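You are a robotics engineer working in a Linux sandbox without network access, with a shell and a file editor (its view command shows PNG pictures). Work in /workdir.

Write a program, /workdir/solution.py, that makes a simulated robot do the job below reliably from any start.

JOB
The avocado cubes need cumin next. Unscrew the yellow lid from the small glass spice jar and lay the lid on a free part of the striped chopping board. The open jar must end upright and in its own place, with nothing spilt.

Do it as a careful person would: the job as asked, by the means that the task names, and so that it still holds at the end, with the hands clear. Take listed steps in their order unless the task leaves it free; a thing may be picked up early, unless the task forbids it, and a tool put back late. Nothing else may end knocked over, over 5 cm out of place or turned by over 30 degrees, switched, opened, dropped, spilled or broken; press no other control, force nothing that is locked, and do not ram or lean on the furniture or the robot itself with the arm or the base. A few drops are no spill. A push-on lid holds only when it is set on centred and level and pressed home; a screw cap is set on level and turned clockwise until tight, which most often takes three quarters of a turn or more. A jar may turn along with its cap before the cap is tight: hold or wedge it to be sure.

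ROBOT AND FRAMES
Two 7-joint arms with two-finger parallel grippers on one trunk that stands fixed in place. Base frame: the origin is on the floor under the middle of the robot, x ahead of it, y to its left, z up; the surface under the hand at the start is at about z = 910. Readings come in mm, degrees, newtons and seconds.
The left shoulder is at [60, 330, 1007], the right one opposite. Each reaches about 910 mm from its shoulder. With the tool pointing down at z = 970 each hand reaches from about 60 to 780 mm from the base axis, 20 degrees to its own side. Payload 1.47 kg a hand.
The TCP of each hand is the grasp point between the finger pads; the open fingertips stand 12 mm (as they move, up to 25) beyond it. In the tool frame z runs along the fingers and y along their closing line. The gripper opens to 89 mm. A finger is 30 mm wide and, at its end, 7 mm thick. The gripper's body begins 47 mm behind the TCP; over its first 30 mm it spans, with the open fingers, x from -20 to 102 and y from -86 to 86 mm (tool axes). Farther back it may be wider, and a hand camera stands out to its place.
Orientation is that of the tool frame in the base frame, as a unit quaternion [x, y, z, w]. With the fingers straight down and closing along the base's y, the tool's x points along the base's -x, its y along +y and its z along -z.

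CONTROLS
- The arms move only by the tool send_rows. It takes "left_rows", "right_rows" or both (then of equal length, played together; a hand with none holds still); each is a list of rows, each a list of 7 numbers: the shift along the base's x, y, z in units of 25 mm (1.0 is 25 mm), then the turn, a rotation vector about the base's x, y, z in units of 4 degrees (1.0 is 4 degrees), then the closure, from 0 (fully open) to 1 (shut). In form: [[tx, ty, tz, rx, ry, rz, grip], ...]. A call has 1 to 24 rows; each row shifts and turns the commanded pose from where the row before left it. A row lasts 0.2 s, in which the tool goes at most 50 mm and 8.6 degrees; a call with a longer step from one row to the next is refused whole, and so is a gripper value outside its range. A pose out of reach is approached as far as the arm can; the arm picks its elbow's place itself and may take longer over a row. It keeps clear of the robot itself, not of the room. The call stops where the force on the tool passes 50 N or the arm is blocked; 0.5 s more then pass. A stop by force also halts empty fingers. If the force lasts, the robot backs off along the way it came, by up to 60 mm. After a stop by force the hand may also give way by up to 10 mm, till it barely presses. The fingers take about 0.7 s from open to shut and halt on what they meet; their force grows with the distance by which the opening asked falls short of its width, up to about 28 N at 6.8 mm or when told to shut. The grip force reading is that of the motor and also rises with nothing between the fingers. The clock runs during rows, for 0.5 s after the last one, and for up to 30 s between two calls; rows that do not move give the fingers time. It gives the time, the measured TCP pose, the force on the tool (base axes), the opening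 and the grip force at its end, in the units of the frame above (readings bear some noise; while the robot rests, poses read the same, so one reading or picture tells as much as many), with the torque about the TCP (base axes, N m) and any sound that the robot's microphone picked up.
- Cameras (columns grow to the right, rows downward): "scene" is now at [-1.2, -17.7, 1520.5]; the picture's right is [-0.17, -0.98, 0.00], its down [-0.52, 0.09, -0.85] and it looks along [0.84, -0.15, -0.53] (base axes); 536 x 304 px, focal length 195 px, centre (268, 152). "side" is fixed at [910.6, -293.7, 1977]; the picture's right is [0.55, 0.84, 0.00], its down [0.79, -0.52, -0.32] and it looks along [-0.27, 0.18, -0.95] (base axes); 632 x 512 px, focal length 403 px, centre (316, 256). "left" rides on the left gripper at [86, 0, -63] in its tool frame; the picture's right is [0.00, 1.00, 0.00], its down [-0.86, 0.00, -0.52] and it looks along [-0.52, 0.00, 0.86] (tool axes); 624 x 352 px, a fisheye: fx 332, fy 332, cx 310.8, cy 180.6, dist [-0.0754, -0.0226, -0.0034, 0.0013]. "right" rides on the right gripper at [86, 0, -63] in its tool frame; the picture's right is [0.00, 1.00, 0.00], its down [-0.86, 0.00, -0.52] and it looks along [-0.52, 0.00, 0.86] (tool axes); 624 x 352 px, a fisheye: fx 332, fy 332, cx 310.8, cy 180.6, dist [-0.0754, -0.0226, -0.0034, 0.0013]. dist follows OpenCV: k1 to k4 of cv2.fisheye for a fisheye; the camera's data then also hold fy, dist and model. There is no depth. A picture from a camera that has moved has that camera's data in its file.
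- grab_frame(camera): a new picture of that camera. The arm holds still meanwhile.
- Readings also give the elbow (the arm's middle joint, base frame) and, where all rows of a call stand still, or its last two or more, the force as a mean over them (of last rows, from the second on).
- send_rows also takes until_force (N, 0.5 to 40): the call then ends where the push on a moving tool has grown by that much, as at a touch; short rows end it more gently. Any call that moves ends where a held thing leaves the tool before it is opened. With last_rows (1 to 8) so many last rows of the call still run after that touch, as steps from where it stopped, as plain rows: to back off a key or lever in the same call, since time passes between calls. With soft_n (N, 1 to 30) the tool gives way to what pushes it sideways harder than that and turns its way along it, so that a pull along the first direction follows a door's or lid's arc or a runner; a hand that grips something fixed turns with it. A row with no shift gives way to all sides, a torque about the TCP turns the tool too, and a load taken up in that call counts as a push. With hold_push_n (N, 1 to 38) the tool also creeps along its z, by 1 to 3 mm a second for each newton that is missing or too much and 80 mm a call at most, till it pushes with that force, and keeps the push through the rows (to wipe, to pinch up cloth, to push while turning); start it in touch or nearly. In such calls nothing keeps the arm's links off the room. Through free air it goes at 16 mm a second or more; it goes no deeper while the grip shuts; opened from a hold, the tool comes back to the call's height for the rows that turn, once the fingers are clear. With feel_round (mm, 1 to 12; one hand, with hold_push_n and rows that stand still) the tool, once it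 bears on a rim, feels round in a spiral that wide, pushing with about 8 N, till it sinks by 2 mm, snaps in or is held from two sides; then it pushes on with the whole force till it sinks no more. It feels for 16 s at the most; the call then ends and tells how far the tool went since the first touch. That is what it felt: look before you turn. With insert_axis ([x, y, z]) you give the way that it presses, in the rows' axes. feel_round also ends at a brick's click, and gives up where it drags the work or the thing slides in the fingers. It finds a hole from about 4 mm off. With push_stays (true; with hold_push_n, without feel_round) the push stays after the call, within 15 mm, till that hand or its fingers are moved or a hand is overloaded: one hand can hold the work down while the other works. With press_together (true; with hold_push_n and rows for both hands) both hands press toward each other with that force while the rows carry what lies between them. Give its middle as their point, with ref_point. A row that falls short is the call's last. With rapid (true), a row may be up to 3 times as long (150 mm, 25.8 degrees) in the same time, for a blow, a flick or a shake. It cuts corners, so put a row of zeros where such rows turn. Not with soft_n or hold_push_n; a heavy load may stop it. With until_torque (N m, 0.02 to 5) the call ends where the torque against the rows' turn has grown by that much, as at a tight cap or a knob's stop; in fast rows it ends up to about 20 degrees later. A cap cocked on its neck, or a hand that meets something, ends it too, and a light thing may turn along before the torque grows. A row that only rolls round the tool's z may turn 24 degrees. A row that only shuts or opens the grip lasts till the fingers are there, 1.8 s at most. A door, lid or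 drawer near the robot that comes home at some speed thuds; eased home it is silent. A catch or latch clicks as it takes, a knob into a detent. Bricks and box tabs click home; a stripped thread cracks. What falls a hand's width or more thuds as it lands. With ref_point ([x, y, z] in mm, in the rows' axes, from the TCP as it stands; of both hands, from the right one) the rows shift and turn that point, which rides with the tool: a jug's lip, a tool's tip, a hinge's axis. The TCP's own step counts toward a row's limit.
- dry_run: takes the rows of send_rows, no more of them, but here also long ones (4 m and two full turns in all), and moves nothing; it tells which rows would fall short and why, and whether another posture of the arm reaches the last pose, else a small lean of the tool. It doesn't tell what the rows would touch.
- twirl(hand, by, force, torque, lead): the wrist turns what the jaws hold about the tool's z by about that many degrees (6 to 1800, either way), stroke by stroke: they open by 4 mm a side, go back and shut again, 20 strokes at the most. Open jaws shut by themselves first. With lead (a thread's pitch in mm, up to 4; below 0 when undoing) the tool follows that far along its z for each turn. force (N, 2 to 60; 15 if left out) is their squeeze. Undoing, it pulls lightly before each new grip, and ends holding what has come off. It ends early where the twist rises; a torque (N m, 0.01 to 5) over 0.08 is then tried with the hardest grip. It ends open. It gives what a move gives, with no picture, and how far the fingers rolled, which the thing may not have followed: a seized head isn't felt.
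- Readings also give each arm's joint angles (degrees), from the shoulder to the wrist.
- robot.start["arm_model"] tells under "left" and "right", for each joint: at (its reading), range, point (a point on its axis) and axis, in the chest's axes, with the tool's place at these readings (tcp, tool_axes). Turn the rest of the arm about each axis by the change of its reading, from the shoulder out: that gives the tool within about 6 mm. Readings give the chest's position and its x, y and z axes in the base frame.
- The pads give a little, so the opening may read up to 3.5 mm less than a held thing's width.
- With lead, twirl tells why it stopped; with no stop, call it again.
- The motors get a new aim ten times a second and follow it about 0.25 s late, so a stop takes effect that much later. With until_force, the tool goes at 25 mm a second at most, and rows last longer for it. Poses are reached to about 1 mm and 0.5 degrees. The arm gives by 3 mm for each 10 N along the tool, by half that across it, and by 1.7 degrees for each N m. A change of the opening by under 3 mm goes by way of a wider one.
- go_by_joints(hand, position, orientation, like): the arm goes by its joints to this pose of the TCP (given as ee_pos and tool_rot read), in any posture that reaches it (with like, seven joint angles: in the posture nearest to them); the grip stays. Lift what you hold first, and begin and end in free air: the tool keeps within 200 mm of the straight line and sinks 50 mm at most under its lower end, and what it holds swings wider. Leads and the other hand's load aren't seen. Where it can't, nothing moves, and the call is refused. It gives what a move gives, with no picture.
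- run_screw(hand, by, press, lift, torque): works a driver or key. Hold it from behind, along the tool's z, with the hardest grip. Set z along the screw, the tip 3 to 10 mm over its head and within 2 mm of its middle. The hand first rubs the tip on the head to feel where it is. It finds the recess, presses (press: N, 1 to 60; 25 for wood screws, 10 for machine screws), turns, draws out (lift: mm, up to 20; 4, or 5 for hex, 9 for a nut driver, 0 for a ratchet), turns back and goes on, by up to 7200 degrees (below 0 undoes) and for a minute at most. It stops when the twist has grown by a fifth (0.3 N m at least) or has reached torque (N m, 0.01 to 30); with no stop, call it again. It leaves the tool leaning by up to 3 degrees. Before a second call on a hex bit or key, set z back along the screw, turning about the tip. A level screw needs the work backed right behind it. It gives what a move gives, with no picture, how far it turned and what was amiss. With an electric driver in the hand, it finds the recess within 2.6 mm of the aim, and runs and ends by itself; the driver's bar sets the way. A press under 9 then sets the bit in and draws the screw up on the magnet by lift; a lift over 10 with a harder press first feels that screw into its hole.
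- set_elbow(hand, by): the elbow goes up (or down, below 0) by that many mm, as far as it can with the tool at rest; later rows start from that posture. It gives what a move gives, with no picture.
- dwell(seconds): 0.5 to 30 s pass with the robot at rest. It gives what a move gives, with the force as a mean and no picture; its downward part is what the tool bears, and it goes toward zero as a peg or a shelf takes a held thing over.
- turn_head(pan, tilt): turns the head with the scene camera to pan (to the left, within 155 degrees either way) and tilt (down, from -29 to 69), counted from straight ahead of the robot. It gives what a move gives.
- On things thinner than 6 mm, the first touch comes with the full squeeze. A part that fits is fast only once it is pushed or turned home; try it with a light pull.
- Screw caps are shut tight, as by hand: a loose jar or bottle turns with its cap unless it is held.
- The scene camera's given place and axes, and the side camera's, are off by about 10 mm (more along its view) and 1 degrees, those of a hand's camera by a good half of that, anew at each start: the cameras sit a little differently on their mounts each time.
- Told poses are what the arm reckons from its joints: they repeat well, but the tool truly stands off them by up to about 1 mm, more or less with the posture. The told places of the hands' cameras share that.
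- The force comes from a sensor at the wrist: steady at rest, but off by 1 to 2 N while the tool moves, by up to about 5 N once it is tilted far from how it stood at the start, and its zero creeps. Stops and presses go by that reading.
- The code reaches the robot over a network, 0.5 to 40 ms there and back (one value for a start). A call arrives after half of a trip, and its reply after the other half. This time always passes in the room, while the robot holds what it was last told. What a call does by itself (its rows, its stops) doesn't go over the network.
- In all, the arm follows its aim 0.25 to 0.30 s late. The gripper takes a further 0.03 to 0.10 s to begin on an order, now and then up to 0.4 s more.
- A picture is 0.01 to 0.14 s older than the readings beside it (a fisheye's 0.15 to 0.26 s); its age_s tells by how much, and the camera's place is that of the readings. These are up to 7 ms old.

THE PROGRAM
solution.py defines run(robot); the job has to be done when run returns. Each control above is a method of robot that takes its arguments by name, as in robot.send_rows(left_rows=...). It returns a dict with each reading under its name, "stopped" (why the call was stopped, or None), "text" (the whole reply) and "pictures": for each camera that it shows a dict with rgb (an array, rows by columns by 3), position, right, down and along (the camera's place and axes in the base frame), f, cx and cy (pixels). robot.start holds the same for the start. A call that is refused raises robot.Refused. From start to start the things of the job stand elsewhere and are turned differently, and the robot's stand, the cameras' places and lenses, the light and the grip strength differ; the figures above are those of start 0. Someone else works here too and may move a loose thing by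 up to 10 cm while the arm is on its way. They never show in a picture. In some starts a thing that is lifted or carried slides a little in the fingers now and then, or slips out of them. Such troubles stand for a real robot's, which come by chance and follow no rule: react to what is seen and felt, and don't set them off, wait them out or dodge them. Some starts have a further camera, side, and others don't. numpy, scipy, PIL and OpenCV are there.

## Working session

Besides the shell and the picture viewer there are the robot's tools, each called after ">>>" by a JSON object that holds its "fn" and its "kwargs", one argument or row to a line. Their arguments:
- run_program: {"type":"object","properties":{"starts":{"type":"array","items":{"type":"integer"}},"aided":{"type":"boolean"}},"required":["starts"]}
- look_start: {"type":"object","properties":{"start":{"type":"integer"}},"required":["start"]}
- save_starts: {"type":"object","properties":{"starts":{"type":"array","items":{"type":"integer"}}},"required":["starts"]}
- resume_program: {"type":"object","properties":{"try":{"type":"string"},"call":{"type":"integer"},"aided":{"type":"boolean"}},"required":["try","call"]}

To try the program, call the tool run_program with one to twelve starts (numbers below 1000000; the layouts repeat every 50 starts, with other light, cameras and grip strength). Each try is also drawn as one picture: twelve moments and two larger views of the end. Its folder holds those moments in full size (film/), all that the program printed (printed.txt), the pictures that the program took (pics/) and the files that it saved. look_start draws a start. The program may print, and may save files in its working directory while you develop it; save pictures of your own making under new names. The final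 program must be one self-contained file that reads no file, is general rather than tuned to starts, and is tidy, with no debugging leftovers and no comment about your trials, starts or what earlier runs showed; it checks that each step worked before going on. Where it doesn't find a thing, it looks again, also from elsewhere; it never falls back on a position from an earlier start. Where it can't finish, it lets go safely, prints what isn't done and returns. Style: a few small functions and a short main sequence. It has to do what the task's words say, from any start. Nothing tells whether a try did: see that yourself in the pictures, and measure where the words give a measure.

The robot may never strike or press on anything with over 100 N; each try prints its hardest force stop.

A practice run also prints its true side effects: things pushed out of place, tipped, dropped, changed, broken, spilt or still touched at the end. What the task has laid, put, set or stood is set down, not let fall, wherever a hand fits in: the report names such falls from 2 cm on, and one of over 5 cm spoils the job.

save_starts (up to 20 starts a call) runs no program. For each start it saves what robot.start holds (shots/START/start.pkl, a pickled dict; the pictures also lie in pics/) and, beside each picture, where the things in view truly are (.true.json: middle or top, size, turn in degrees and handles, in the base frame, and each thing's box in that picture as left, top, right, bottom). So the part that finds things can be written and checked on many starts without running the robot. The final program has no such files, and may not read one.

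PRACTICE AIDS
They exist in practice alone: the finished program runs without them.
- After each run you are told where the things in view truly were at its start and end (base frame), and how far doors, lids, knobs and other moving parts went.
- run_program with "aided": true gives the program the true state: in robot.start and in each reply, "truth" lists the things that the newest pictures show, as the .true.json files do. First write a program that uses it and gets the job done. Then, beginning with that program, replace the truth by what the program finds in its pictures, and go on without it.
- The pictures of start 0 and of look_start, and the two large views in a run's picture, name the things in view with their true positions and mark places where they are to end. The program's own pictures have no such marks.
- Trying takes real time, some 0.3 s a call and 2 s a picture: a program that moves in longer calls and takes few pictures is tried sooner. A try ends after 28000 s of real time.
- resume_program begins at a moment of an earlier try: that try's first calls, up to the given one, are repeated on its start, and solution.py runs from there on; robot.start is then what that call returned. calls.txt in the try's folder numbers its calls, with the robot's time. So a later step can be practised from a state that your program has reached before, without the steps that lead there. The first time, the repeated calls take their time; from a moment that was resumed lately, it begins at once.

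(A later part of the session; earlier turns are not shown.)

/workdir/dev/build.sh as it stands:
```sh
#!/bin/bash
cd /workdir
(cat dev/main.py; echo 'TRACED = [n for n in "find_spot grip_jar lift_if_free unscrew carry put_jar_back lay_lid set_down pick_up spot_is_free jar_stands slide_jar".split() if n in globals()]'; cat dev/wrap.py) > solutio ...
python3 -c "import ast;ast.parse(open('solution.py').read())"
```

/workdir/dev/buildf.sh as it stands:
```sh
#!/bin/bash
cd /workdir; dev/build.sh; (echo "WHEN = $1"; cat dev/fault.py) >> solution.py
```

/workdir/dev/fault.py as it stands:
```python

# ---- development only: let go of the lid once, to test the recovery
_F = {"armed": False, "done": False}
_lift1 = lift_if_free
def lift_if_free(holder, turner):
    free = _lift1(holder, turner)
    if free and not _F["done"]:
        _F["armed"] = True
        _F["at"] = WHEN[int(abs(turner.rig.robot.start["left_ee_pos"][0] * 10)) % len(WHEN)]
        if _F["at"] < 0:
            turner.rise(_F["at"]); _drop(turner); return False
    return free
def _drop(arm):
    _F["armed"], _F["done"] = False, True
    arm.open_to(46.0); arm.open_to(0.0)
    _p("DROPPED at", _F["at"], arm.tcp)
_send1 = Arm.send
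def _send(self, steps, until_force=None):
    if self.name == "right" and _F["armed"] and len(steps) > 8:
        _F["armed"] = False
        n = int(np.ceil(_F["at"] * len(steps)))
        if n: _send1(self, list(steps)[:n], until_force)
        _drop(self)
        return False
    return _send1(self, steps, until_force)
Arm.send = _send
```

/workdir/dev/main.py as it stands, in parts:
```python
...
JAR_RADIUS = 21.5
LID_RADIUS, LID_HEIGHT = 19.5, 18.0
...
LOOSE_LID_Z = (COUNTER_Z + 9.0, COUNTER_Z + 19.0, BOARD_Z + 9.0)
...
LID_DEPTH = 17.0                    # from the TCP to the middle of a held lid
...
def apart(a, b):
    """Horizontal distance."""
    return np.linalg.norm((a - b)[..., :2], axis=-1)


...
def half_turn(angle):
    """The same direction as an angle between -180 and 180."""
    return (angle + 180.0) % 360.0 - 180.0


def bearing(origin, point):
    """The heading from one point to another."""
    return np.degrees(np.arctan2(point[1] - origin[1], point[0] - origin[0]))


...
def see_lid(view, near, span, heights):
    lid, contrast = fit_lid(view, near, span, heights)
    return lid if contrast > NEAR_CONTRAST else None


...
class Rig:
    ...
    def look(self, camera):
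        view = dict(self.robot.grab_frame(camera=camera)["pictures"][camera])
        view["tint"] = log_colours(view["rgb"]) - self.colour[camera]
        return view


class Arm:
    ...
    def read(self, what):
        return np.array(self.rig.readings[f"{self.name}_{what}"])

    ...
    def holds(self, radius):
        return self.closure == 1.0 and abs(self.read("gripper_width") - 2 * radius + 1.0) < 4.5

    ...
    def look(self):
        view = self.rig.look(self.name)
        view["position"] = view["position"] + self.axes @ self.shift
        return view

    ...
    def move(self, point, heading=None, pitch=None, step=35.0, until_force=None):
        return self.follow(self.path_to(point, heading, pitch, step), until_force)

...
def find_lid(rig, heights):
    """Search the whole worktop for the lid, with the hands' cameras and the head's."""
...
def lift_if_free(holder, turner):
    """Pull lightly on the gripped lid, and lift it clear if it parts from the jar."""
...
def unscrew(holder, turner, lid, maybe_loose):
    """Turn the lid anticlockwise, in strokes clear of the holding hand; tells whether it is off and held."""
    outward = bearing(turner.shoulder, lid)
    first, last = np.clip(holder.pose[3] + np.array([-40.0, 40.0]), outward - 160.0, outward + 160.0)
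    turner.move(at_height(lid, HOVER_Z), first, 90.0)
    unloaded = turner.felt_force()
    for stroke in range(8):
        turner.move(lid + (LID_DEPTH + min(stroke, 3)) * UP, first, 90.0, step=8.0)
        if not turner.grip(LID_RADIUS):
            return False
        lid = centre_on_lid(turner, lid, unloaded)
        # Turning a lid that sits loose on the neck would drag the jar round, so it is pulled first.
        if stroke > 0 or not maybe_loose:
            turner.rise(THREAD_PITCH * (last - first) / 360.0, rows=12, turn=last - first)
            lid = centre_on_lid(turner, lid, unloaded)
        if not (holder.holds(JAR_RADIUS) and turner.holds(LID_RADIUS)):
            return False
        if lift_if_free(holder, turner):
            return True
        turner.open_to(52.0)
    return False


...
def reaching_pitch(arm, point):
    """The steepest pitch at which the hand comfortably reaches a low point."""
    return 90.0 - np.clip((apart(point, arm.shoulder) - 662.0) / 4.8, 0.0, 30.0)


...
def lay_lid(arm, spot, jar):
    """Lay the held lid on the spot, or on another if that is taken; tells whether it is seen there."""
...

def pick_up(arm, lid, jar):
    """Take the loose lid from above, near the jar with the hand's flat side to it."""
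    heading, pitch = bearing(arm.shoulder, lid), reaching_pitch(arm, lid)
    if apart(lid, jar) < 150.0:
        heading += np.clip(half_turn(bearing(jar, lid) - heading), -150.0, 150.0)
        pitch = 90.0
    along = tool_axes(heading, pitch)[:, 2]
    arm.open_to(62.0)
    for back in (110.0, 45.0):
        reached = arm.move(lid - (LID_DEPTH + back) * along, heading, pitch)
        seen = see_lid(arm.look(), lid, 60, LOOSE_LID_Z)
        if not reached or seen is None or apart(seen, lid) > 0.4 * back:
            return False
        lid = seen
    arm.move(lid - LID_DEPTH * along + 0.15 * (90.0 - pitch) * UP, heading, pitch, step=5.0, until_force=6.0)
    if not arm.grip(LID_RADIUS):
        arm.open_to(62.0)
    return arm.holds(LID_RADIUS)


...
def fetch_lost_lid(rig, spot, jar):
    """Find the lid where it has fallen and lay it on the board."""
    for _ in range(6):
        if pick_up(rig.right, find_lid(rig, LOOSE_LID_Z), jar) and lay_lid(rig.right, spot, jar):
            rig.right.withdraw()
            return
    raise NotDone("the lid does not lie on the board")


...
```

```bash
cd /workdir && sed -n '/DROPPED/,$p' runs/032_start324/log.txt | cut -c1-175 | head -24; echo ....; sed -n '/DROPPED/,$p' runs/032_start321/log.txt | grep -v " 440 " | cut -c1-200 | head -22
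```

```text
DROPPED at -20 [ 570.7   30.2 1032.8]
      felt [ 0.4 -0.1 -0.2] tcp [ 571.3   30.1 1023.5] L [566.5  37.4 952.9]
   rise 1.0 turn 80.0 dz 1.4 tcp [ 572.2   30.4 1024.2] F [1.7 2.9 0.1] T [0.06, -0.26, -0.7] w 39.3 28.1 | L [565.1  35.5 952.2] [-2.  -3.   3.9] [0.11, 0.06, 0.58] w 42.0 27
      after turn jar ([567.0, 32.0, 960.0], 'yaw', -94.0, 'tilt', 1) lid ([567.0, 32.0, 1008.0], 'yaw', -130.0, 'tilt', 1)
      felt [ 0.6 -1.2 -0.5] tcp [ 571.5   30.3 1024.9] L [565.   35.6 952.1]
      felt [ 0.9 -0.7 -0.4] tcp [ 571.7   30.5 1025. ] L [565.   35.7 952. ]
   rise 4.0 turn None dz 3.7 tcp [ 571.2   30.3 1028.7] F [ 0.   0.2 -0.1] T [0.04, -0.08, -0.01] w 39.3 27.5 | L [565.3  36.  952. ] [-1.4 -1.   3.5] [-0.07, 0.08, -0.1] w 42
   rise 23.0 turn None dz 23.9 tcp [ 571.4   31.3 1052.5] F [-0.1 -0.3  0. ] T [0.03, -0.01, 0.0] w 39.3 27.5 | L [565.6  36.2 951.9] [-0.6 -1.   3.4] [-0.12, 0.08, -0.11] w 4
lift_if_free t=117 -> True | left [565.6  36.2 951.9 -55.8  14.7] w42.0 F[-0.6 -1.   3.4] q[  12    8   10  132  128   44 -149]
unscrew t=117 -> True | left [565.6  36.2 951.9 -55.8  14.7] w42.0 F[-0.6 -1.   3.4] q[  12    8   10  132  128   44 -149]
carry t=122 -> True | right [ 684.1 -383.6  980.5   -4.7   86.4] w38.7 F[-0.3  0.  -0.3] q[-7 28  3 78 -2 71  1]
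spot_is_free t=122 -> True
carry t=124 -> True | right [ 735.3 -385.7  982.    -4.8   86.3] w38.7 F[ 0.3 -0.4  0.7] q[-6 42  3 55 -2 79  1]
  ! 126.2 ['right_rows'] ['stopped in row 10 (right hand): the force on the tool changed by as much as was asked; the comm']
set_down t=128 -> True | right [ 731.3 -385.  1020.2   -4.7   86.3] w54.0 F[-0.1 -0.2  0.2] q[-6 43  3 47 -2 86  1]
  fit 9 right 40 [ 730.9 -385.6  944. ] c=0.88 err [ 0.9 -0.6  0. ] tilt 0
lay_lid t=128 -> True | right [ 731.3 -385.  1020.2   -4.7   86.3] w54.0 F[-0.1 -0.2  0.2] q[-6 43  3 47 -2 86  1]
slide_jar t=138 -> [ 650.1   82.5 1004. ] | left [644.   90.3 954.2 -55.8  14.7] w41.2 F[ 0.2  0.6 -1.3] q[   7   17    5  120  116   48 -141]
jar_stands t=142 -> True
put_jar_back t=146 -> True | left [ 479.9  300.1 1148.5   -0.3   50. ] w75.7 F[-0.1  0.3  0.3] q[-32 -45  27 137  31  47 -19]
....
DROPPED at 0.5 [ 683.3 -211.7  992.2]
carry t=98 -> False | right [ 683.3 -211.7  992.2  -13.9   83. ] w0.0 F[0.3 0.  0.2] q[ 9 27  4 78 -5 69 28]
lay_lid t=98 -> False | right [ 683.3 -211.7  992.2  -13.9   83. ] w0.0 F[0.3 0.  0.2] q[ 9 27  4 78 -5 69 28]
  fit 8 right 24 [ 626.1  -92.5 1004. ] c=0.07 err [-74.9 112.5  85. ] tilt 0
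slide_jar t=112 -> [ 628.  -104.4 1004. ] | left [625.6 -95.5 952.9 -73.1  15. ] w41.6 F[ 0.  -0.1  0.4] q[  22   30    6  101  108   46 -134]
jar_stands t=117 -> True
put_jar_back t=121 -> True | left [ 479.7  300.2 1149.9    0.3   49.8] w75.9 F[-0.5  0.2 -0.2] q[-27 -44  24 137  26  45 -15]
  fit 13 right 60 [ 700.1 -201.6  919. ] c=0.73 err [-0.9  3.4  0. ] tilt 0
  fit 14 right 60 [ 700.4 -203.1  919. ] c=0.62 err [-0.6  1.9  0. ] tilt 0
  ! 138.7 ['right_rows'] ['stopped in row 8 (right hand): the force on the tool changed by as much as was asked; the comma']
pick_up t=142 -> False | right [ 700.  -202.1  955.1  -55.7   90. ] w62.1 F[-0.3 -0.1  1.6] q[ 6 39  8 64 -5 77 70]
  fit 18 right 60 [ 700.1 -202.4  919. ] c=0.73 err [-0.9  2.6  0. ] tilt 0
  fit 19 right 60 [ 700.1 -202.2  919. ] c=0.60 err [-0.9  2.8  0. ] tilt 0
  ! 162.1 ['right_rows'] ['stopped in row 8 (right hand): the force on the tool changed by as much as was asked; the comma']
pick_up t=165 -> False | right [ 699.9 -202.   955.3  -58.6   89.7] w62.4 F[-0.8 -0.1  1.5] q[12 39 -1 64  1 77 70]
  fit 23 right 60 [ 699.9 -201.8  919. ] c=0.68 err [-1.1  3.2  0. ] tilt 0
  fit 24 right 60 [ 700.9 -202.6  919. ] c=0.63 err [-0.1  2.4  0. ] tilt 0
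  ! 184.5 ['right_rows'] ['stopped in row 9 (right hand): the force on the tool changed by as much as was asked; the comma']
pick_up t=187 -> False | right [ 700.2 -202.5  954.6  -56.6   89.9] w62.4 F[-0.2  0.4  1.3] q[ 18  40 -11  63   7  78  64]
  fit 28 right 60 [ 700. -202.  919.] c=0.75 err [-1.  3.  0.] tilt 0
  fit 29 right 60 [ 700.  -203.2  919. ] c=0.60 err [-1.   1.8  0. ] tilt 0
  ! 206.9 ['right_rows'] ['stopped in row 8 (right hand): the force on the tool changed by as much as was asked; the comma']
```

```bash
cd /workdir && python3 - <<'E'
p='/workdir/dev/main.py'
s=open(p).read()
def rep(a,b):
    global s
    assert a in s, a
    s=s.replace(a,b)
rep('''        if not (holder.holds(JAR_RADIUS) and turner.holds(LID_RADIUS)):
            return False
        if lift_if_free(holder, turner):
            return True
''','''        if holder.holds(JAR_RADIUS) and lift_if_free(holder, turner):
            return True
        if not (holder.holds(JAR_RADIUS) and turner.holds(LID_RADIUS)):
            return False
''')
rep('''def pick_up(arm, lid, jar):
    """Take the loose lid from above, near the jar with the hand's flat side to it."""
    heading, pitch = bearing(arm.shoulder, lid), reaching_pitch(arm, lid)
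    if apart(lid, jar) < 150.0:
        heading += np.clip(half_turn(bearing(jar, lid) - heading), -150.0, 150.0)
        pitch = 90.0
''','''def pick_up(arm, lid, jar, twist):
    """Take the loose lid from above, near the jar with the hand's flat side to it."""
    outward, pitch = bearing(arm.shoulder, lid), reaching_pitch(arm, lid)
    if apart(lid, jar) < 155.0:
        away = half_turn(bearing(jar, lid) - outward)
        leeway = np.degrees(np.arccos(min(60.0 / apart(lid, jar), 1.0)))
        twist, pitch = np.clip(twist, away - leeway, away + leeway), 90.0
    heading = outward + np.clip(twist, -150.0, 150.0)
''')
rep('''    """Find the lid where it has fallen and lay it on the board."""
    for _ in range(6):
        if pick_up(rig.right, find_lid(rig, LOOSE_LID_Z), jar) and lay_lid(rig.right, spot, jar):
''','''    """Find the fallen lid and lay it on the board; each try comes with the hand turned differently."""
    for twist in (0.0, -25.0, 25.0, 0.0, -50.0, 50.0):
        if pick_up(rig.right, find_lid(rig, LOOSE_LID_Z), jar, twist) and lay_lid(rig.right, spot, jar):
''')
open(p,'w').write(s)
E
dev/buildf.sh "[-24, -20, 0.5]" && cat dev/verbose2.py >> solution.py; awk '{ if (length($0) > 110) print FNR }' dev/main.py
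```

```text
(no output)
```

>>> {"fn": "run_program", "kwargs": {
  "starts": [321,323,324],
  "aided": true
}}

```text
start 321: the program ran to its end; ended at 221 s after 160 calls; force stops 0; side effects: none; picture: runs/033_start321/film.png
truly, at the start (base frame, mm): jar of cumin middle [628.0, -105.0, 960.0], turned -2.0 degrees; chopping board top [897.0, -285.0, 935.0], turned -90.0 degrees; lid middle [628.0, -105.0, 1004.0], turned -2.0 degrees; black phone middle [678.0, -304.0, 914.0], turned -85.0 degrees
truly, at the end (base frame, mm): jar of cumin middle [630.0, -105.0, 960.0], turned 0.0 degrees; chopping board top [897.0, -285.0, 935.0], turned -90.0 degrees; black phone middle [678.0, -304.0, 914.0], turned -85.0 degrees; potato masher middle [560.0, 520.0, 940.0], turned -90.0 degrees; lid middle [709.0, -188.0, 919.0], turned -43.0 degrees; fork middle [640.0, 520.0, 921.0], turned -90.0 degrees; steel measuring spoon middle [695.0, 520.0, 919.0], turned -90.0 degrees; fourth worktop cupboard drawer middle [485.0, -420.0, 761.0], slid to 0.0 (shut 0.0, open 340.0); scored avocado cube middle [830.0, -341.0, 948.0], turned -177.0 degrees; scored avocado cube middle [831.0, -363.0, 952.0], turned -177.0 degrees; scored avocado cube middle [797.0, -130.0, 956.0], turned 103.0 degrees; scored avocado cube middle [811.0, -148.0, 960.0], turned 103.0 degrees; scored avocado cube middle [838.0, -224.0, 956.0], turned 97.0 degrees; scored avocado cube middle [792.0, -109.0, 953.0], turned 103.0 degrees; scored avocado cube middle [850.0, -241.0, 959.0], turned 97.0 degrees; scored avocado cube middle [852.0, -340.0, 947.0], turned -177.0 degrees
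truly, parts that move: fourth worktop cupboard drawer slides from 0 (shut) to 340 (open) mm: 0 at the start, 0 to 0 on the way, 0 at the end; third worktop cupboard drawer slides from 0 (shut) to 340 (open) mm: 0 at the start, 0 to 0 on the way, 0 at the end
Not done: the lid does not lie on the board.

start 323: the program ran to its end; ended at 193 s after 135 calls; force stops 0; side effects: none; picture: runs/033_start323/film.png
truly, at the start (base frame, mm): jar of cumin middle [471.0, 241.0, 960.0], turned -172.0 degrees; chopping board top [847.0, -235.0, 935.0], turned -90.0 degrees; lid middle [471.0, 241.0, 1004.0], turned -172.0 degrees; third worktop cupboard drawer middle [435.0, 110.0, 761.0], slid to 0.0 (shut 0.0, open 340.0)
truly, at the end (base frame, mm): jar of cumin middle [470.0, 245.0, 960.0], turned -119.0 degrees; chopping board top [847.0, -235.0, 935.0], turned -90.0 degrees; black phone middle [628.0, -254.0, 914.0], turned -85.0 degrees; lid middle [733.0, -379.0, 944.0], turned 121.0 degrees; potato masher middle [510.0, 570.0, 940.0], turned -90.0 degrees; fork middle [590.0, 570.0, 921.0], turned -90.0 degrees; scored avocado cube middle [781.0, -312.0, 952.0], turned -177.0 degrees; scored avocado cube middle [780.0, -291.0, 948.0], turned -177.0 degrees; scored avocado cube middle [803.0, -313.0, 952.0], turned -177.0 degrees; small avocado half middle [800.0, -300.0, 950.0], turned -177.0 degrees; scored avocado cube middle [802.0, -290.0, 947.0], turned -177.0 degrees; steel measuring spoon middle [645.0, 570.0, 919.0], turned -90.0 degrees; scored avocado cube middle [788.0, -174.0, 956.0], turned 97.0 degrees; scored avocado cube middle [801.0, -191.0, 959.0], turned 97.0 degrees; scored avocado cube middle [822.0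, -309.0, 953.0], turned -177.0 degrees; scored avocado cube middle [822.0, -289.0, 950.0], turned -177.0 degrees
truly, parts that move: third worktop cupboard drawer slides from 0 (shut) to 340 (open) mm: 0 at the start, 0 to 0 on the way, 0 at the end; fourth worktop cupboard drawer slides from 0 (shut) to 340 (open) mm: 0 at the start, 0 to 0 on the way, 0 at the end; second worktop cupboard drawer slides from 0 (shut) to 340 (open) mm: 0 at the start, 0 to 0 on the way, 0 at the end
Done: the jar stands open and its lid lies on the board.

start 324: the program ran to its end; ended at 158 s after 116 calls; force stops 0; side effects: none; picture: runs/033_start324/film.png
truly, at the start (base frame, mm): jar of cumin middle [647.0, 83.0, 960.0], turned -152.0 degrees; chopping board top [847.0, -235.0, 935.0], turned -90.0 degrees; lid middle [647.0, 83.0, 1004.0], turned -152.0 degrees; black phone middle [628.0, -254.0, 914.0], turned -85.0 degrees
truly, at the end (base frame, mm): jar of cumin middle [645.0, 87.0, 960.0], turned -94.0 degrees; chopping board top [847.0, -235.0, 935.0], turned -90.0 degrees; black phone middle [628.0, -254.0, 914.0], turned -85.0 degrees; lid middle [731.0, -375.0, 944.0], turned -115.0 degrees; potato masher middle [510.0, 570.0, 940.0], turned -90.0 degrees; fork middle [590.0, 570.0, 921.0], turned -90.0 degrees; scored avocado cube middle [781.0, -312.0, 952.0], turned -177.0 degrees; scored avocado cube middle [780.0, -291.0, 948.0], turned -177.0 degrees; scored avocado cube middle [803.0, -313.0, 952.0], turned -177.0 degrees; small avocado half middle [800.0, -300.0, 950.0], turned -177.0 degrees; scored avocado cube middle [802.0, -290.0, 947.0], turned -177.0 degrees; steel measuring spoon middle [645.0, 570.0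, 919.0], turned -90.0 degrees; scored avocado cube middle [788.0, -174.0, 956.0], turned 97.0 degrees; scored avocado cube middle [801.0, -191.0, 959.0], turned 97.0 degrees; scored avocado cube middle [822.0, -309.0, 953.0], turned -177.0 degrees; scored avocado cube middle [822.0, -289.0, 950.0], turned -177.0 degrees
truly, parts that move: fourth worktop cupboard drawer slides from 0 (shut) to 340 (open) mm: 0 at the start, 0 to 0 on the way, 0 at the end; third worktop cupboard drawer slides from 0 (shut) to 340 (open) mm: 0 at the start, 0 to 0 on the way, 0 at the end
Done: the jar stands open and its lid lies on the board.
```

```bash
cd /workdir && for s in 323 324; do sed -n '/DROPPED/,$p' runs/033_start$s/log.txt | grep -v felt | cut -c1-150 | head -16; echo ....; done; sed -n '/DROPPED/,$p' runs/033_start321/log.txt | grep -v " 440 " | cut -c1-170 | sed -n '1p;8,30p'
```

```text
DROPPED at -20 [ 426.7  177.4 1032. ]
   rise 1.0 turn 80.0 dz 1.3 tcp [ 429.   177.8 1023.9] F [ 4.2  4.3 -1.4] T [0.06, -0.06, -0.77] w 38.7 27.8 | L [420.2 182.5 952. ] [-3.7 -4.1  4.9]
      after turn jar ([423.0, 180.0, 960.0], 'yaw', -117.0, 'tilt', 1) lid ([423.0, 179.0, 1008.0], 'yaw', -155.0, 'tilt', 1)
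   rise 4.0 turn None dz 3.5 tcp [ 430.   178.9 1028.6] F [ 0.5  0.  -0.8] T [0.01, 0.07, 0.01] w 38.7 27.8 | L [420.4 183.1 951.8] [-1.   0.1  3.6] [
   rise 23.0 turn None dz 22.8 tcp [ 430.7  179.4 1051.4] F [ 0.   0.1 -0.8] T [0.0, 0.02, 0.02] w 38.7 27.6 | L [420.4 183.1 951.8] [-1.   0.   3.3] 
lift_if_free t=127 -> True | left [420.4 183.1 951.8 -46.4  14.7] w41.6 F[-1.   0.   3.3] q[  -4  -31    9  171  122   52 -143]
unscrew t=127 -> True | left [420.4 183.1 951.8 -46.4  14.7] w41.6 F[-1.   0.   3.3] q[  -4  -31    9  171  122   52 -143]
  ! 131.4 ['right_rows'] ['stopped in row 21 (right hand): the held thing left the tool; the commanded pose is now the mea']
carry t=131 -> False | right [ 586.5 -163.9  982.3   -5.4   88.4] w0.0 F[ 1.  -0.6  0.2] q[-22  20  47  96 -16  69  34]
lay_lid t=131 -> False | right [ 586.5 -163.9  982.3   -5.4   88.4] w0.0 F[ 1.  -0.6  0.2] q[-22  20  47  96 -16  69  34]
  fit 8 right 24 [ 416.9  194.5 1004. ] c=0.07 err [-139.1  210.5   85. ] tilt 180
slide_jar t=150 -> [ 473.5  239.2 1004. ] | left [467.1 246.7 954.  -46.4  14.7] w41.6 F[-0.5 -0.5 -1.3] q[ -12  -19    0  161  107   59 -143]
jar_stands t=154 -> True
put_jar_back t=158 -> True | left [ 480.7  300.7 1149.7    0.2   50. ] w76.2 F[ 0.   0.3 -0.3] q[-48 -52  35 135  46  55 -29]
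  fit 12 right 440 [556.5 -17.1 919. ] c=0.83 err [ 0.5 -1.1  0. ] tilt 180
  fit 12 left 440 [557.1 -17.3 919. ] c=0.99 err [ 1.1 -1.3  0. ] tilt 180
....
DROPPED at -20 [ 570.3   29.  1033.4]
   rise 1.0 turn 80.0 dz 1.2 tcp [ 570.1   31.2 1024.2] F [0.3 2.3 0.2] T [0.07, -0.02, -0.72] w 38.7 27.8 | L [564.6  34.9 952. ] [-0.9 -2.9  3.9] [0
      after turn jar ([566.0, 32.0, 960.0], 'yaw', -92.0, 'tilt', 0) lid ([567.0, 32.0, 1008.0], 'yaw', -128.0, 'tilt', 0)
   rise 4.0 turn None dz 3.5 tcp [ 570.2   32.1 1028.8] F [-0.2 -0.3  0. ] T [0.04, -0.04, 0.0] w 38.7 27.9 | L [564.8  35.7 952.3] [-0.3 -1.1  3.4] [
   rise 23.0 turn None dz 22.7 tcp [ 569.4   31.7 1051.5] F [-0.4 -0.4 -0.2] T [0.05, -0.06, -0.01] w 38.7 28.3 | L [564.8  35.8 952.3] [-0.5 -1.1  3.
lift_if_free t=130 -> True | left [564.8  35.8 952.3 -56.   14.8] w42.0 F[-0.5 -1.1  3.5] q[  11    8   10  132  128   44 -149]
unscrew t=130 -> True | left [564.8  35.8 952.3 -56.   14.8] w42.0 F[-0.5 -1.1  3.5] q[  11    8   10  132  128   44 -149]
carry t=135 -> True | right [ 686.7 -370.7  982.3   -3.7   86.6] w38.7 F[-0.5 -0.2  0.7] q[-5 29  2 76 -1 71  0]
spot_is_free t=135 -> True
carry t=136 -> True | right [ 734.4 -374.7  980.1   -3.8   86.8] w38.7 F[-0.2 -0.4 -0.1] q[-5 43  2 54 -1 80  0]
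  ! 138.6 ['right_rows'] ['stopped in row 10 (right hand): the force on the tool changed by as much as was asked; the comm']
set_down t=141 -> True | right [ 731.7 -374.4 1020.6   -3.8   86.8] w54.0 F[-0.1  0.   0.1] q[-4 44  1 45 -1 88  0]
  fit 9 right 40 [ 733.3 -375.7  944. ] c=0.86 err [ 2.3 -0.7  0. ] tilt 0
lay_lid t=141 -> True | right [ 731.7 -374.4 1020.6   -3.8   86.8] w54.0 F[-0.1  0.   0.1] q[-4 44  1 45 -1 88  0]
slide_jar t=151 -> [ 649.2   82.4 1004. ] | left [643.3  90.  954.6 -55.9  14.9] w42.0 F[-0.1  0.6 -1.1] q[   6   17    6  120  115   48 -141]
jar_stands t=154 -> True
....
DROPPED at 0.5 [ 683.5 -211.8  993.3]
  fit 13 right 60 [ 705.3 -187.7  919. ] c=0.72 err [-3.7  0.3  0. ] tilt 0
pick_up t=136 -> False | right [ 691.5 -164.5 1074.2   12.9   88.1] w62.1 F[ 0.2  0.1 -0.1] q[ 15  49  -1  27   0 102   2]
  fit 17 right 60 [ 705.8 -186.5  919. ] c=0.80 err [-3.2  1.5  0. ] tilt 0
pick_up t=152 -> False | right [ 690.1 -162.3 1074.8   -8.8   88. ] w62.1 F[0.4 0.3 0.3] q[ 16  51  -3  23   2 104  23]
  fit 21 right 60 [ 706.5 -187.2  919. ] c=0.61 err [-2.5  0.8  0. ] tilt 0
pick_up t=167 -> False | right [ 708.5 -192.5 1050.6   18.2   88.2] w62.1 F[-0.2  0.4  0.1] q[ 18  50 -20  31  16  99 -10]
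  fit 25 right 60 [ 706.1 -186.7  919. ] c=0.60 err [-2.9  1.3  0. ] tilt 0
pick_up t=184 -> False | right [ 708.3 -186.5 1048.7   12.6   88.5] w62.1 F[ 0.1  0.2 -0.4] q[ 20  53 -32  27  26 102  -6]
  fit 29 right 60 [ 708.  -190.4  919. ] c=0.62 err [-1.  -2.4  0. ] tilt 0
pick_up t=200 -> False | right [ 707.5 -192.7 1048.   -35.9   88.6] w62.1 F[ 1.   0.  -1.1] q[ 21  53 -35  27  27 102  41]
  fit 33 right 60 [ 706.2 -189.5  919. ] c=0.75 err [-2.8 -1.5  0. ] tilt 0
pick_up t=215 -> False | right [ 686.9 -163.6 1076.5   11.8   87.4] w62.1 F[ 0.3 -0.5  0. ] q[ 175  -53 -113   35  -52  106   17]
```

```bash
cd /workdir && python3 - <<'E'
p='/workdir/dev/main.py'
s=open(p).read()
def rep(a,b):
    global s
    assert a in s, a
    s=s.replace(a,b)
rep('''        reached = arm.move(lid - (LID_DEPTH + back) * along, heading, pitch)
        seen = see_lid(arm.look(), lid, 60, LOOSE_LID_Z)
        if not reached or seen is None or apart(seen, lid) > 0.4 * back:
''','''        hover = lid - (LID_DEPTH + back) * along
        arm.move(hover, heading, pitch)
        seen = see_lid(arm.look(), lid, 60, LOOSE_LID_Z)
        if seen is None or max(apart(seen, lid), apart(arm.tcp, hover)) > 0.35 * back:
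''')
open(p,'w').write(s)
E
dev/buildf.sh "[0.5, 0.3, 0.5]" && cat dev/verbose2.py >> solution.py
```

```text
(no output)
```

>>> {"fn": "run_program", "kwargs": {
  "starts": [321,322,328,305],
  "aided": true
}}

```text
start 321: the program ran to its end; ended at 159 s after 121 calls; force stops 0; side effects: none; picture: runs/034_start321/film.png
truly, at the start (base frame, mm): jar of cumin middle [628.0, -105.0, 960.0], turned -2.0 degrees; chopping board top [897.0, -285.0, 935.0], turned -90.0 degrees; lid middle [628.0, -105.0, 1004.0], turned -2.0 degrees; black phone middle [678.0, -304.0, 914.0], turned -85.0 degrees
truly, at the end (base frame, mm): jar of cumin middle [631.0, -105.0, 960.0], turned 0.0 degrees; chopping board top [897.0, -285.0, 935.0], turned -90.0 degrees; black phone middle [677.0, -295.0, 914.0], turned -85.0 degrees; potato masher middle [560.0, 520.0, 940.0], turned -90.0 degrees; fork middle [640.0, 520.0, 921.0], turned -90.0 degrees; lid middle [789.0, -295.0, 944.0], turned -45.0 degrees; steel measuring spoon middle [695.0, 520.0, 919.0], turned -90.0 degrees; fourth worktop cupboard drawer middle [485.0, -420.0, 761.0], slid to 0.0 (shut 0.0, open 340.0); scored avocado cube middle [830.0, -341.0, 948.0], turned -177.0 degrees; scored avocado cube middle [831.0, -363.0, 952.0], turned -177.0 degrees; scored avocado cube middle [797.0, -130.0, 956.0], turned 103.0 degrees; scored avocado cube middle [811.0, -148.0, 960.0], turned 103.0 degrees; scored avocado cube middle [838.0, -224.0, 956.0], turned 97.0 degrees; scored avocado cube middle [792.0, -109.0, 953.0], turned 103.0 degrees; scored avocado cube middle [850.0, -241.0, 959.0], turned 97.0 degrees; scored avocado cube middle [852.0, -340.0, 947.0], turned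 -177.0 degrees
truly, parts that move: fourth worktop cupboard drawer slides from 0 (shut) to 340 (open) mm: 0 at the start, 0 to 0 on the way, 0 at the end
Done: the jar stands open and its lid lies on the board.

start 322: the program ran to its end; ended at 159 s after 117 calls; force stops 0; side effects: none; picture: runs/034_start322/film.png
truly, at the start (base frame, mm): jar of cumin middle [498.0, -149.0, 960.0], turned -94.0 degrees; chopping board top [847.0, -235.0, 935.0], turned -90.0 degrees; lid middle [498.0, -149.0, 1004.0], turned -94.0 degrees; black phone middle [628.0, -254.0, 914.0], turned -85.0 degrees; third worktop cupboard drawer middle [435.0, 110.0, 761.0], slid to 0.0 (shut 0.0, open 340.0)
truly, at the end (base frame, mm): jar of cumin middle [497.0, -149.0, 960.0], turned -95.0 degrees; chopping board top [847.0, -235.0, 935.0], turned -90.0 degrees; black phone middle [627.0, -253.0, 914.0], turned -85.0 degrees; lid middle [741.0, -376.0, 944.0], turned -128.0 degrees; potato masher middle [510.0, 570.0, 940.0], turned -90.0 degrees; fork middle [590.0, 570.0, 921.0], turned -90.0 degrees; scored avocado cube middle [781.0, -313.0, 952.0], turned -177.0 degrees; scored avocado cube middle [780.0, -291.0, 948.0], turned -177.0 degrees; scored avocado cube middle [803.0, -313.0, 952.0], turned -177.0 degrees; small avocado half middle [800.0, -300.0, 950.0], turned -177.0 degrees; scored avocado cube middle [802.0, -290.0, 947.0], turned -177.0 degrees; steel measuring spoon middle [645.0, 570.0, 919.0], turned -90.0 degrees; scored avocado cube middle [788.0, -174.0, 956.0], turned 97.0 degrees; scored avocado cube middle [800.0, -191.0, 959.0], turned 97.0 degrees; scored avocado cube middle [822.0, -309.0, 953.0], turned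 -177.0 degrees; scored avocado cube middle [822.0, -289.0, 950.0], turned -177.0 degrees
truly, parts that move: third worktop cupboard drawer slides from 0 (shut) to 340 (open) mm: 0 at the start, 0 to 0 on the way, 0 at the end; fourth worktop cupboard drawer slides from 0 (shut) to 340 (open) mm: 0 at the start, 0 to 0 on the way, 0 at the end
Done: the jar stands open and its lid lies on the board.

start 328: the program ran to its end; ended at 162 s after 121 calls; force stops 0; side effects: none; picture: runs/034_start328/film.png
truly, at the start (base frame, mm): jar of cumin middle [623.0, -6.0, 960.0], turned -63.0 degrees; chopping board top [847.0, -235.0, 935.0], turned -90.0 degrees; lid middle [623.0, -6.0, 1004.0], turned -63.0 degrees; black phone middle [628.0, -254.0, 914.0], turned -85.0 degrees; third worktop cupboard drawer middle [435.0, 110.0, 761.0], slid to 0.0 (shut 0.0, open 340.0)
truly, at the end (base frame, mm): jar of cumin middle [626.0, -5.0, 960.0], turned -62.0 degrees; chopping board top [847.0, -235.0, 935.0], turned -90.0 degrees; black phone middle [628.0, -254.0, 914.0], turned -85.0 degrees; lid middle [735.0, -377.0, 944.0], turned -104.0 degrees; potato masher middle [510.0, 570.0, 940.0], turned -90.0 degrees; fork middle [590.0, 570.0, 921.0], turned -90.0 degrees; scored avocado cube middle [781.0, -313.0, 952.0], turned -177.0 degrees; scored avocado cube middle [780.0, -291.0, 948.0], turned -177.0 degrees; scored avocado cube middle [803.0, -313.0, 952.0], turned -177.0 degrees; small avocado half middle [800.0, -300.0, 950.0], turned -177.0 degrees; scored avocado cube middle [802.0, -290.0, 947.0], turned -177.0 degrees; steel measuring spoon middle [645.0, 570.0, 919.0], turned -90.0 degrees; scored avocado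 cube middle [788.0, -174.0, 956.0], turned 97.0 degrees; scored avocado cube middle [800.0, -191.0, 959.0], turned 97.0 degrees; scored avocado cube middle [822.0, -309.0, 953.0], turned -177.0 degrees; scored avocado cube middle [822.0, -289.0, 950.0], turned -177.0 degrees
truly, parts that move: third worktop cupboard drawer slides from 0 (shut) to 340 (open) mm: 0 at the start, 0 to 0 on the way, 0 at the end; fourth worktop cupboard drawer slides from 0 (shut) to 340 (open) mm: 0 at the start, 0 to 0 on the way, 0 at the end
Done: the jar stands open and its lid lies on the board.

start 305: the program ran to its end; ended at 163 s after 123 calls; force stops 0; side effects: none; picture: runs/034_start305/film.png
truly, at the start (base frame, mm): jar of cumin middle [569.0, -69.0, 960.0], turned 119.0 degrees; chopping board top [847.0, -285.0, 935.0], turned -90.0 degrees; lid middle [569.0, -69.0, 1004.0], turned 119.0 degrees; black phone middle [628.0, -304.0, 914.0], turned -85.0 degrees; third worktop cupboard drawer middle [435.0, 60.0, 761.0], slid to 0.0 (shut 0.0, open 340.0); dab of avocado pulp middle [772.0, 74.0, 938.0], turned -90.0 degrees
truly, at the end (base frame, mm): jar of cumin middle [570.0, -69.0, 960.0], turned 120.0 degrees; chopping board top [847.0, -285.0, 935.0], turned -90.0 degrees; black phone middle [628.0, -294.0, 914.0], turned -85.0 degrees; potato masher middle [510.0, 520.0, 940.0], turned -90.0 degrees; fork middle [590.0, 520.0, 921.0], turned -90.0 degrees; lid middle [735.0, -303.0, 944.0], turned 94.0 degrees; steel measuring spoon middle [645.0, 520.0, 919.0], turned -90.0 degrees; scored avocado cube middle [780.0, -341.0, 948.0], turned -177.0 degrees; scored avocado cube middle [781.0, -363.0, 952.0],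 turned -177.0 degrees; scored avocado cube middle [747.0, -130.0, 956.0], turned 103.0 degrees; scored avocado cube middle [788.0, -224.0, 956.0], turned 97.0 degrees; scored avocado cube middle [761.0, -148.0, 960.0], turned 103.0 degrees; scored avocado cube middle [800.0, -241.0, 959.0], turned 97.0 degrees; scored avocado cube middle [742.0, -109.0, 953.0], turned 103.0 degrees; scored avocado cube middle [802.0, -340.0, 947.0], turned -177.0 degrees; scored avocado cube middle [803.0, -363.0, 952.0], turned -177.0 degrees
truly, parts that move: third worktop cupboard drawer slides from 0 (shut) to 340 (open) mm: 0 at the start, 0 to 0 on the way, 0 at the end; fourth worktop cupboard drawer slides from 0 (shut) to 340 (open) mm: 0 at the start, 0 to 0 on the way, 0 at the end
Done: the jar stands open and its lid lies on the board.
```

```bash
cd /workdir && cp dev/main.py dev/main_v5.py && cp dev/main.py solution.py && awk '{ if (length($0) > 110) print FNR }' solution.py; wc -l solution.py; grep -c -i -E "truth|_LOG|pickle|DROPPED" solution.py; sed -n '/^def lift_if_free/,/^# -* the loose lid/p' solution.py
```

```text
590 solution.py
0
def lift_if_free(holder, turner):
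    """Pull lightly on the gripped lid, and lift it clear if it parts from the jar."""
    gap = turner.tcp[2] - holder.tcp[2]
    turner.rise(4.0, rows=3)
    if turner.tcp[2] - holder.tcp[2] > gap + 1.5 and turner.rise(23.0, rows=8, until_force=4.0):
        return turner.holds(LID_RADIUS)
    turner.rise(-4.0)
    return False


def look_on_jar(holder, turner, jar):
    """Bring the turning hand above the held jar; returns the place of the lid on it, or None."""
    turner.open_to(58.0)
    if not holder.holds(JAR_RADIUS) or not turner.move(at_height(jar, HOVER_Z), holder.pose[3], 90.0):
        raise NotDone("the hands could not get at the jar and its lid")
    return see_lid(turner.look(), jar, 24, [LID_ON_JAR_Z])


def centre_on_lid(turner, lid, unloaded):
    """Give way till the hands no longer strain sideways; returns the lid's place as the fingers feel it."""
    for _ in range(5):
        strain = turner.axes @ ((turner.felt_force() - unloaded) * [1.0, 1.0, 0.0])
        if np.linalg.norm(strain) < 1.2:
            break
        turner.send([[*(GIVE * strain), 0.0, 0.0, 0.0]])
    closing = turner.axes[:, 1]
    return at_height(lid + closing * (closing @ (turner.tcp - lid)), lid[2])


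def unscrew(holder, turner, lid, maybe_loose):
    """Turn the lid anticlockwise, in strokes clear of the holding hand; tells whether it is off and held."""
    outward = bearing(turner.shoulder, lid)
    first, last = np.clip(holder.pose[3] + np.array([-40.0, 40.0]), outward - 160.0, outward + 160.0)
    turner.move(at_height(lid, HOVER_Z), first, 90.0)
    unloaded = turner.felt_force()
    for stroke in range(8):
        turner.move(lid + (LID_DEPTH + min(stroke, 3)) * UP, first, 90.0, step=8.0)
        if not turner.grip(LID_RADIUS):
            return False
        lid = centre_on_lid(turner, lid, unloaded)
        # Turning a lid that sits loose on the neck would drag the jar round, so it is pulled first.
        if stroke > 0 or not maybe_loose:
            turner.rise(THREAD_PITCH * (last - first) / 360.0, rows=12, turn=last - first)
            lid = centre_on_lid(turner, lid, unloaded)
        if holder.holds(JAR_RADIUS) and lift_if_free(holder, turner):
            return True
        if not (holder.holds(JAR_RADIUS) and turner.holds(LID_RADIUS)):
            return False
        turner.open_to(52.0)
    return False


# ---------------------------------------------------------------- the loose lid
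```

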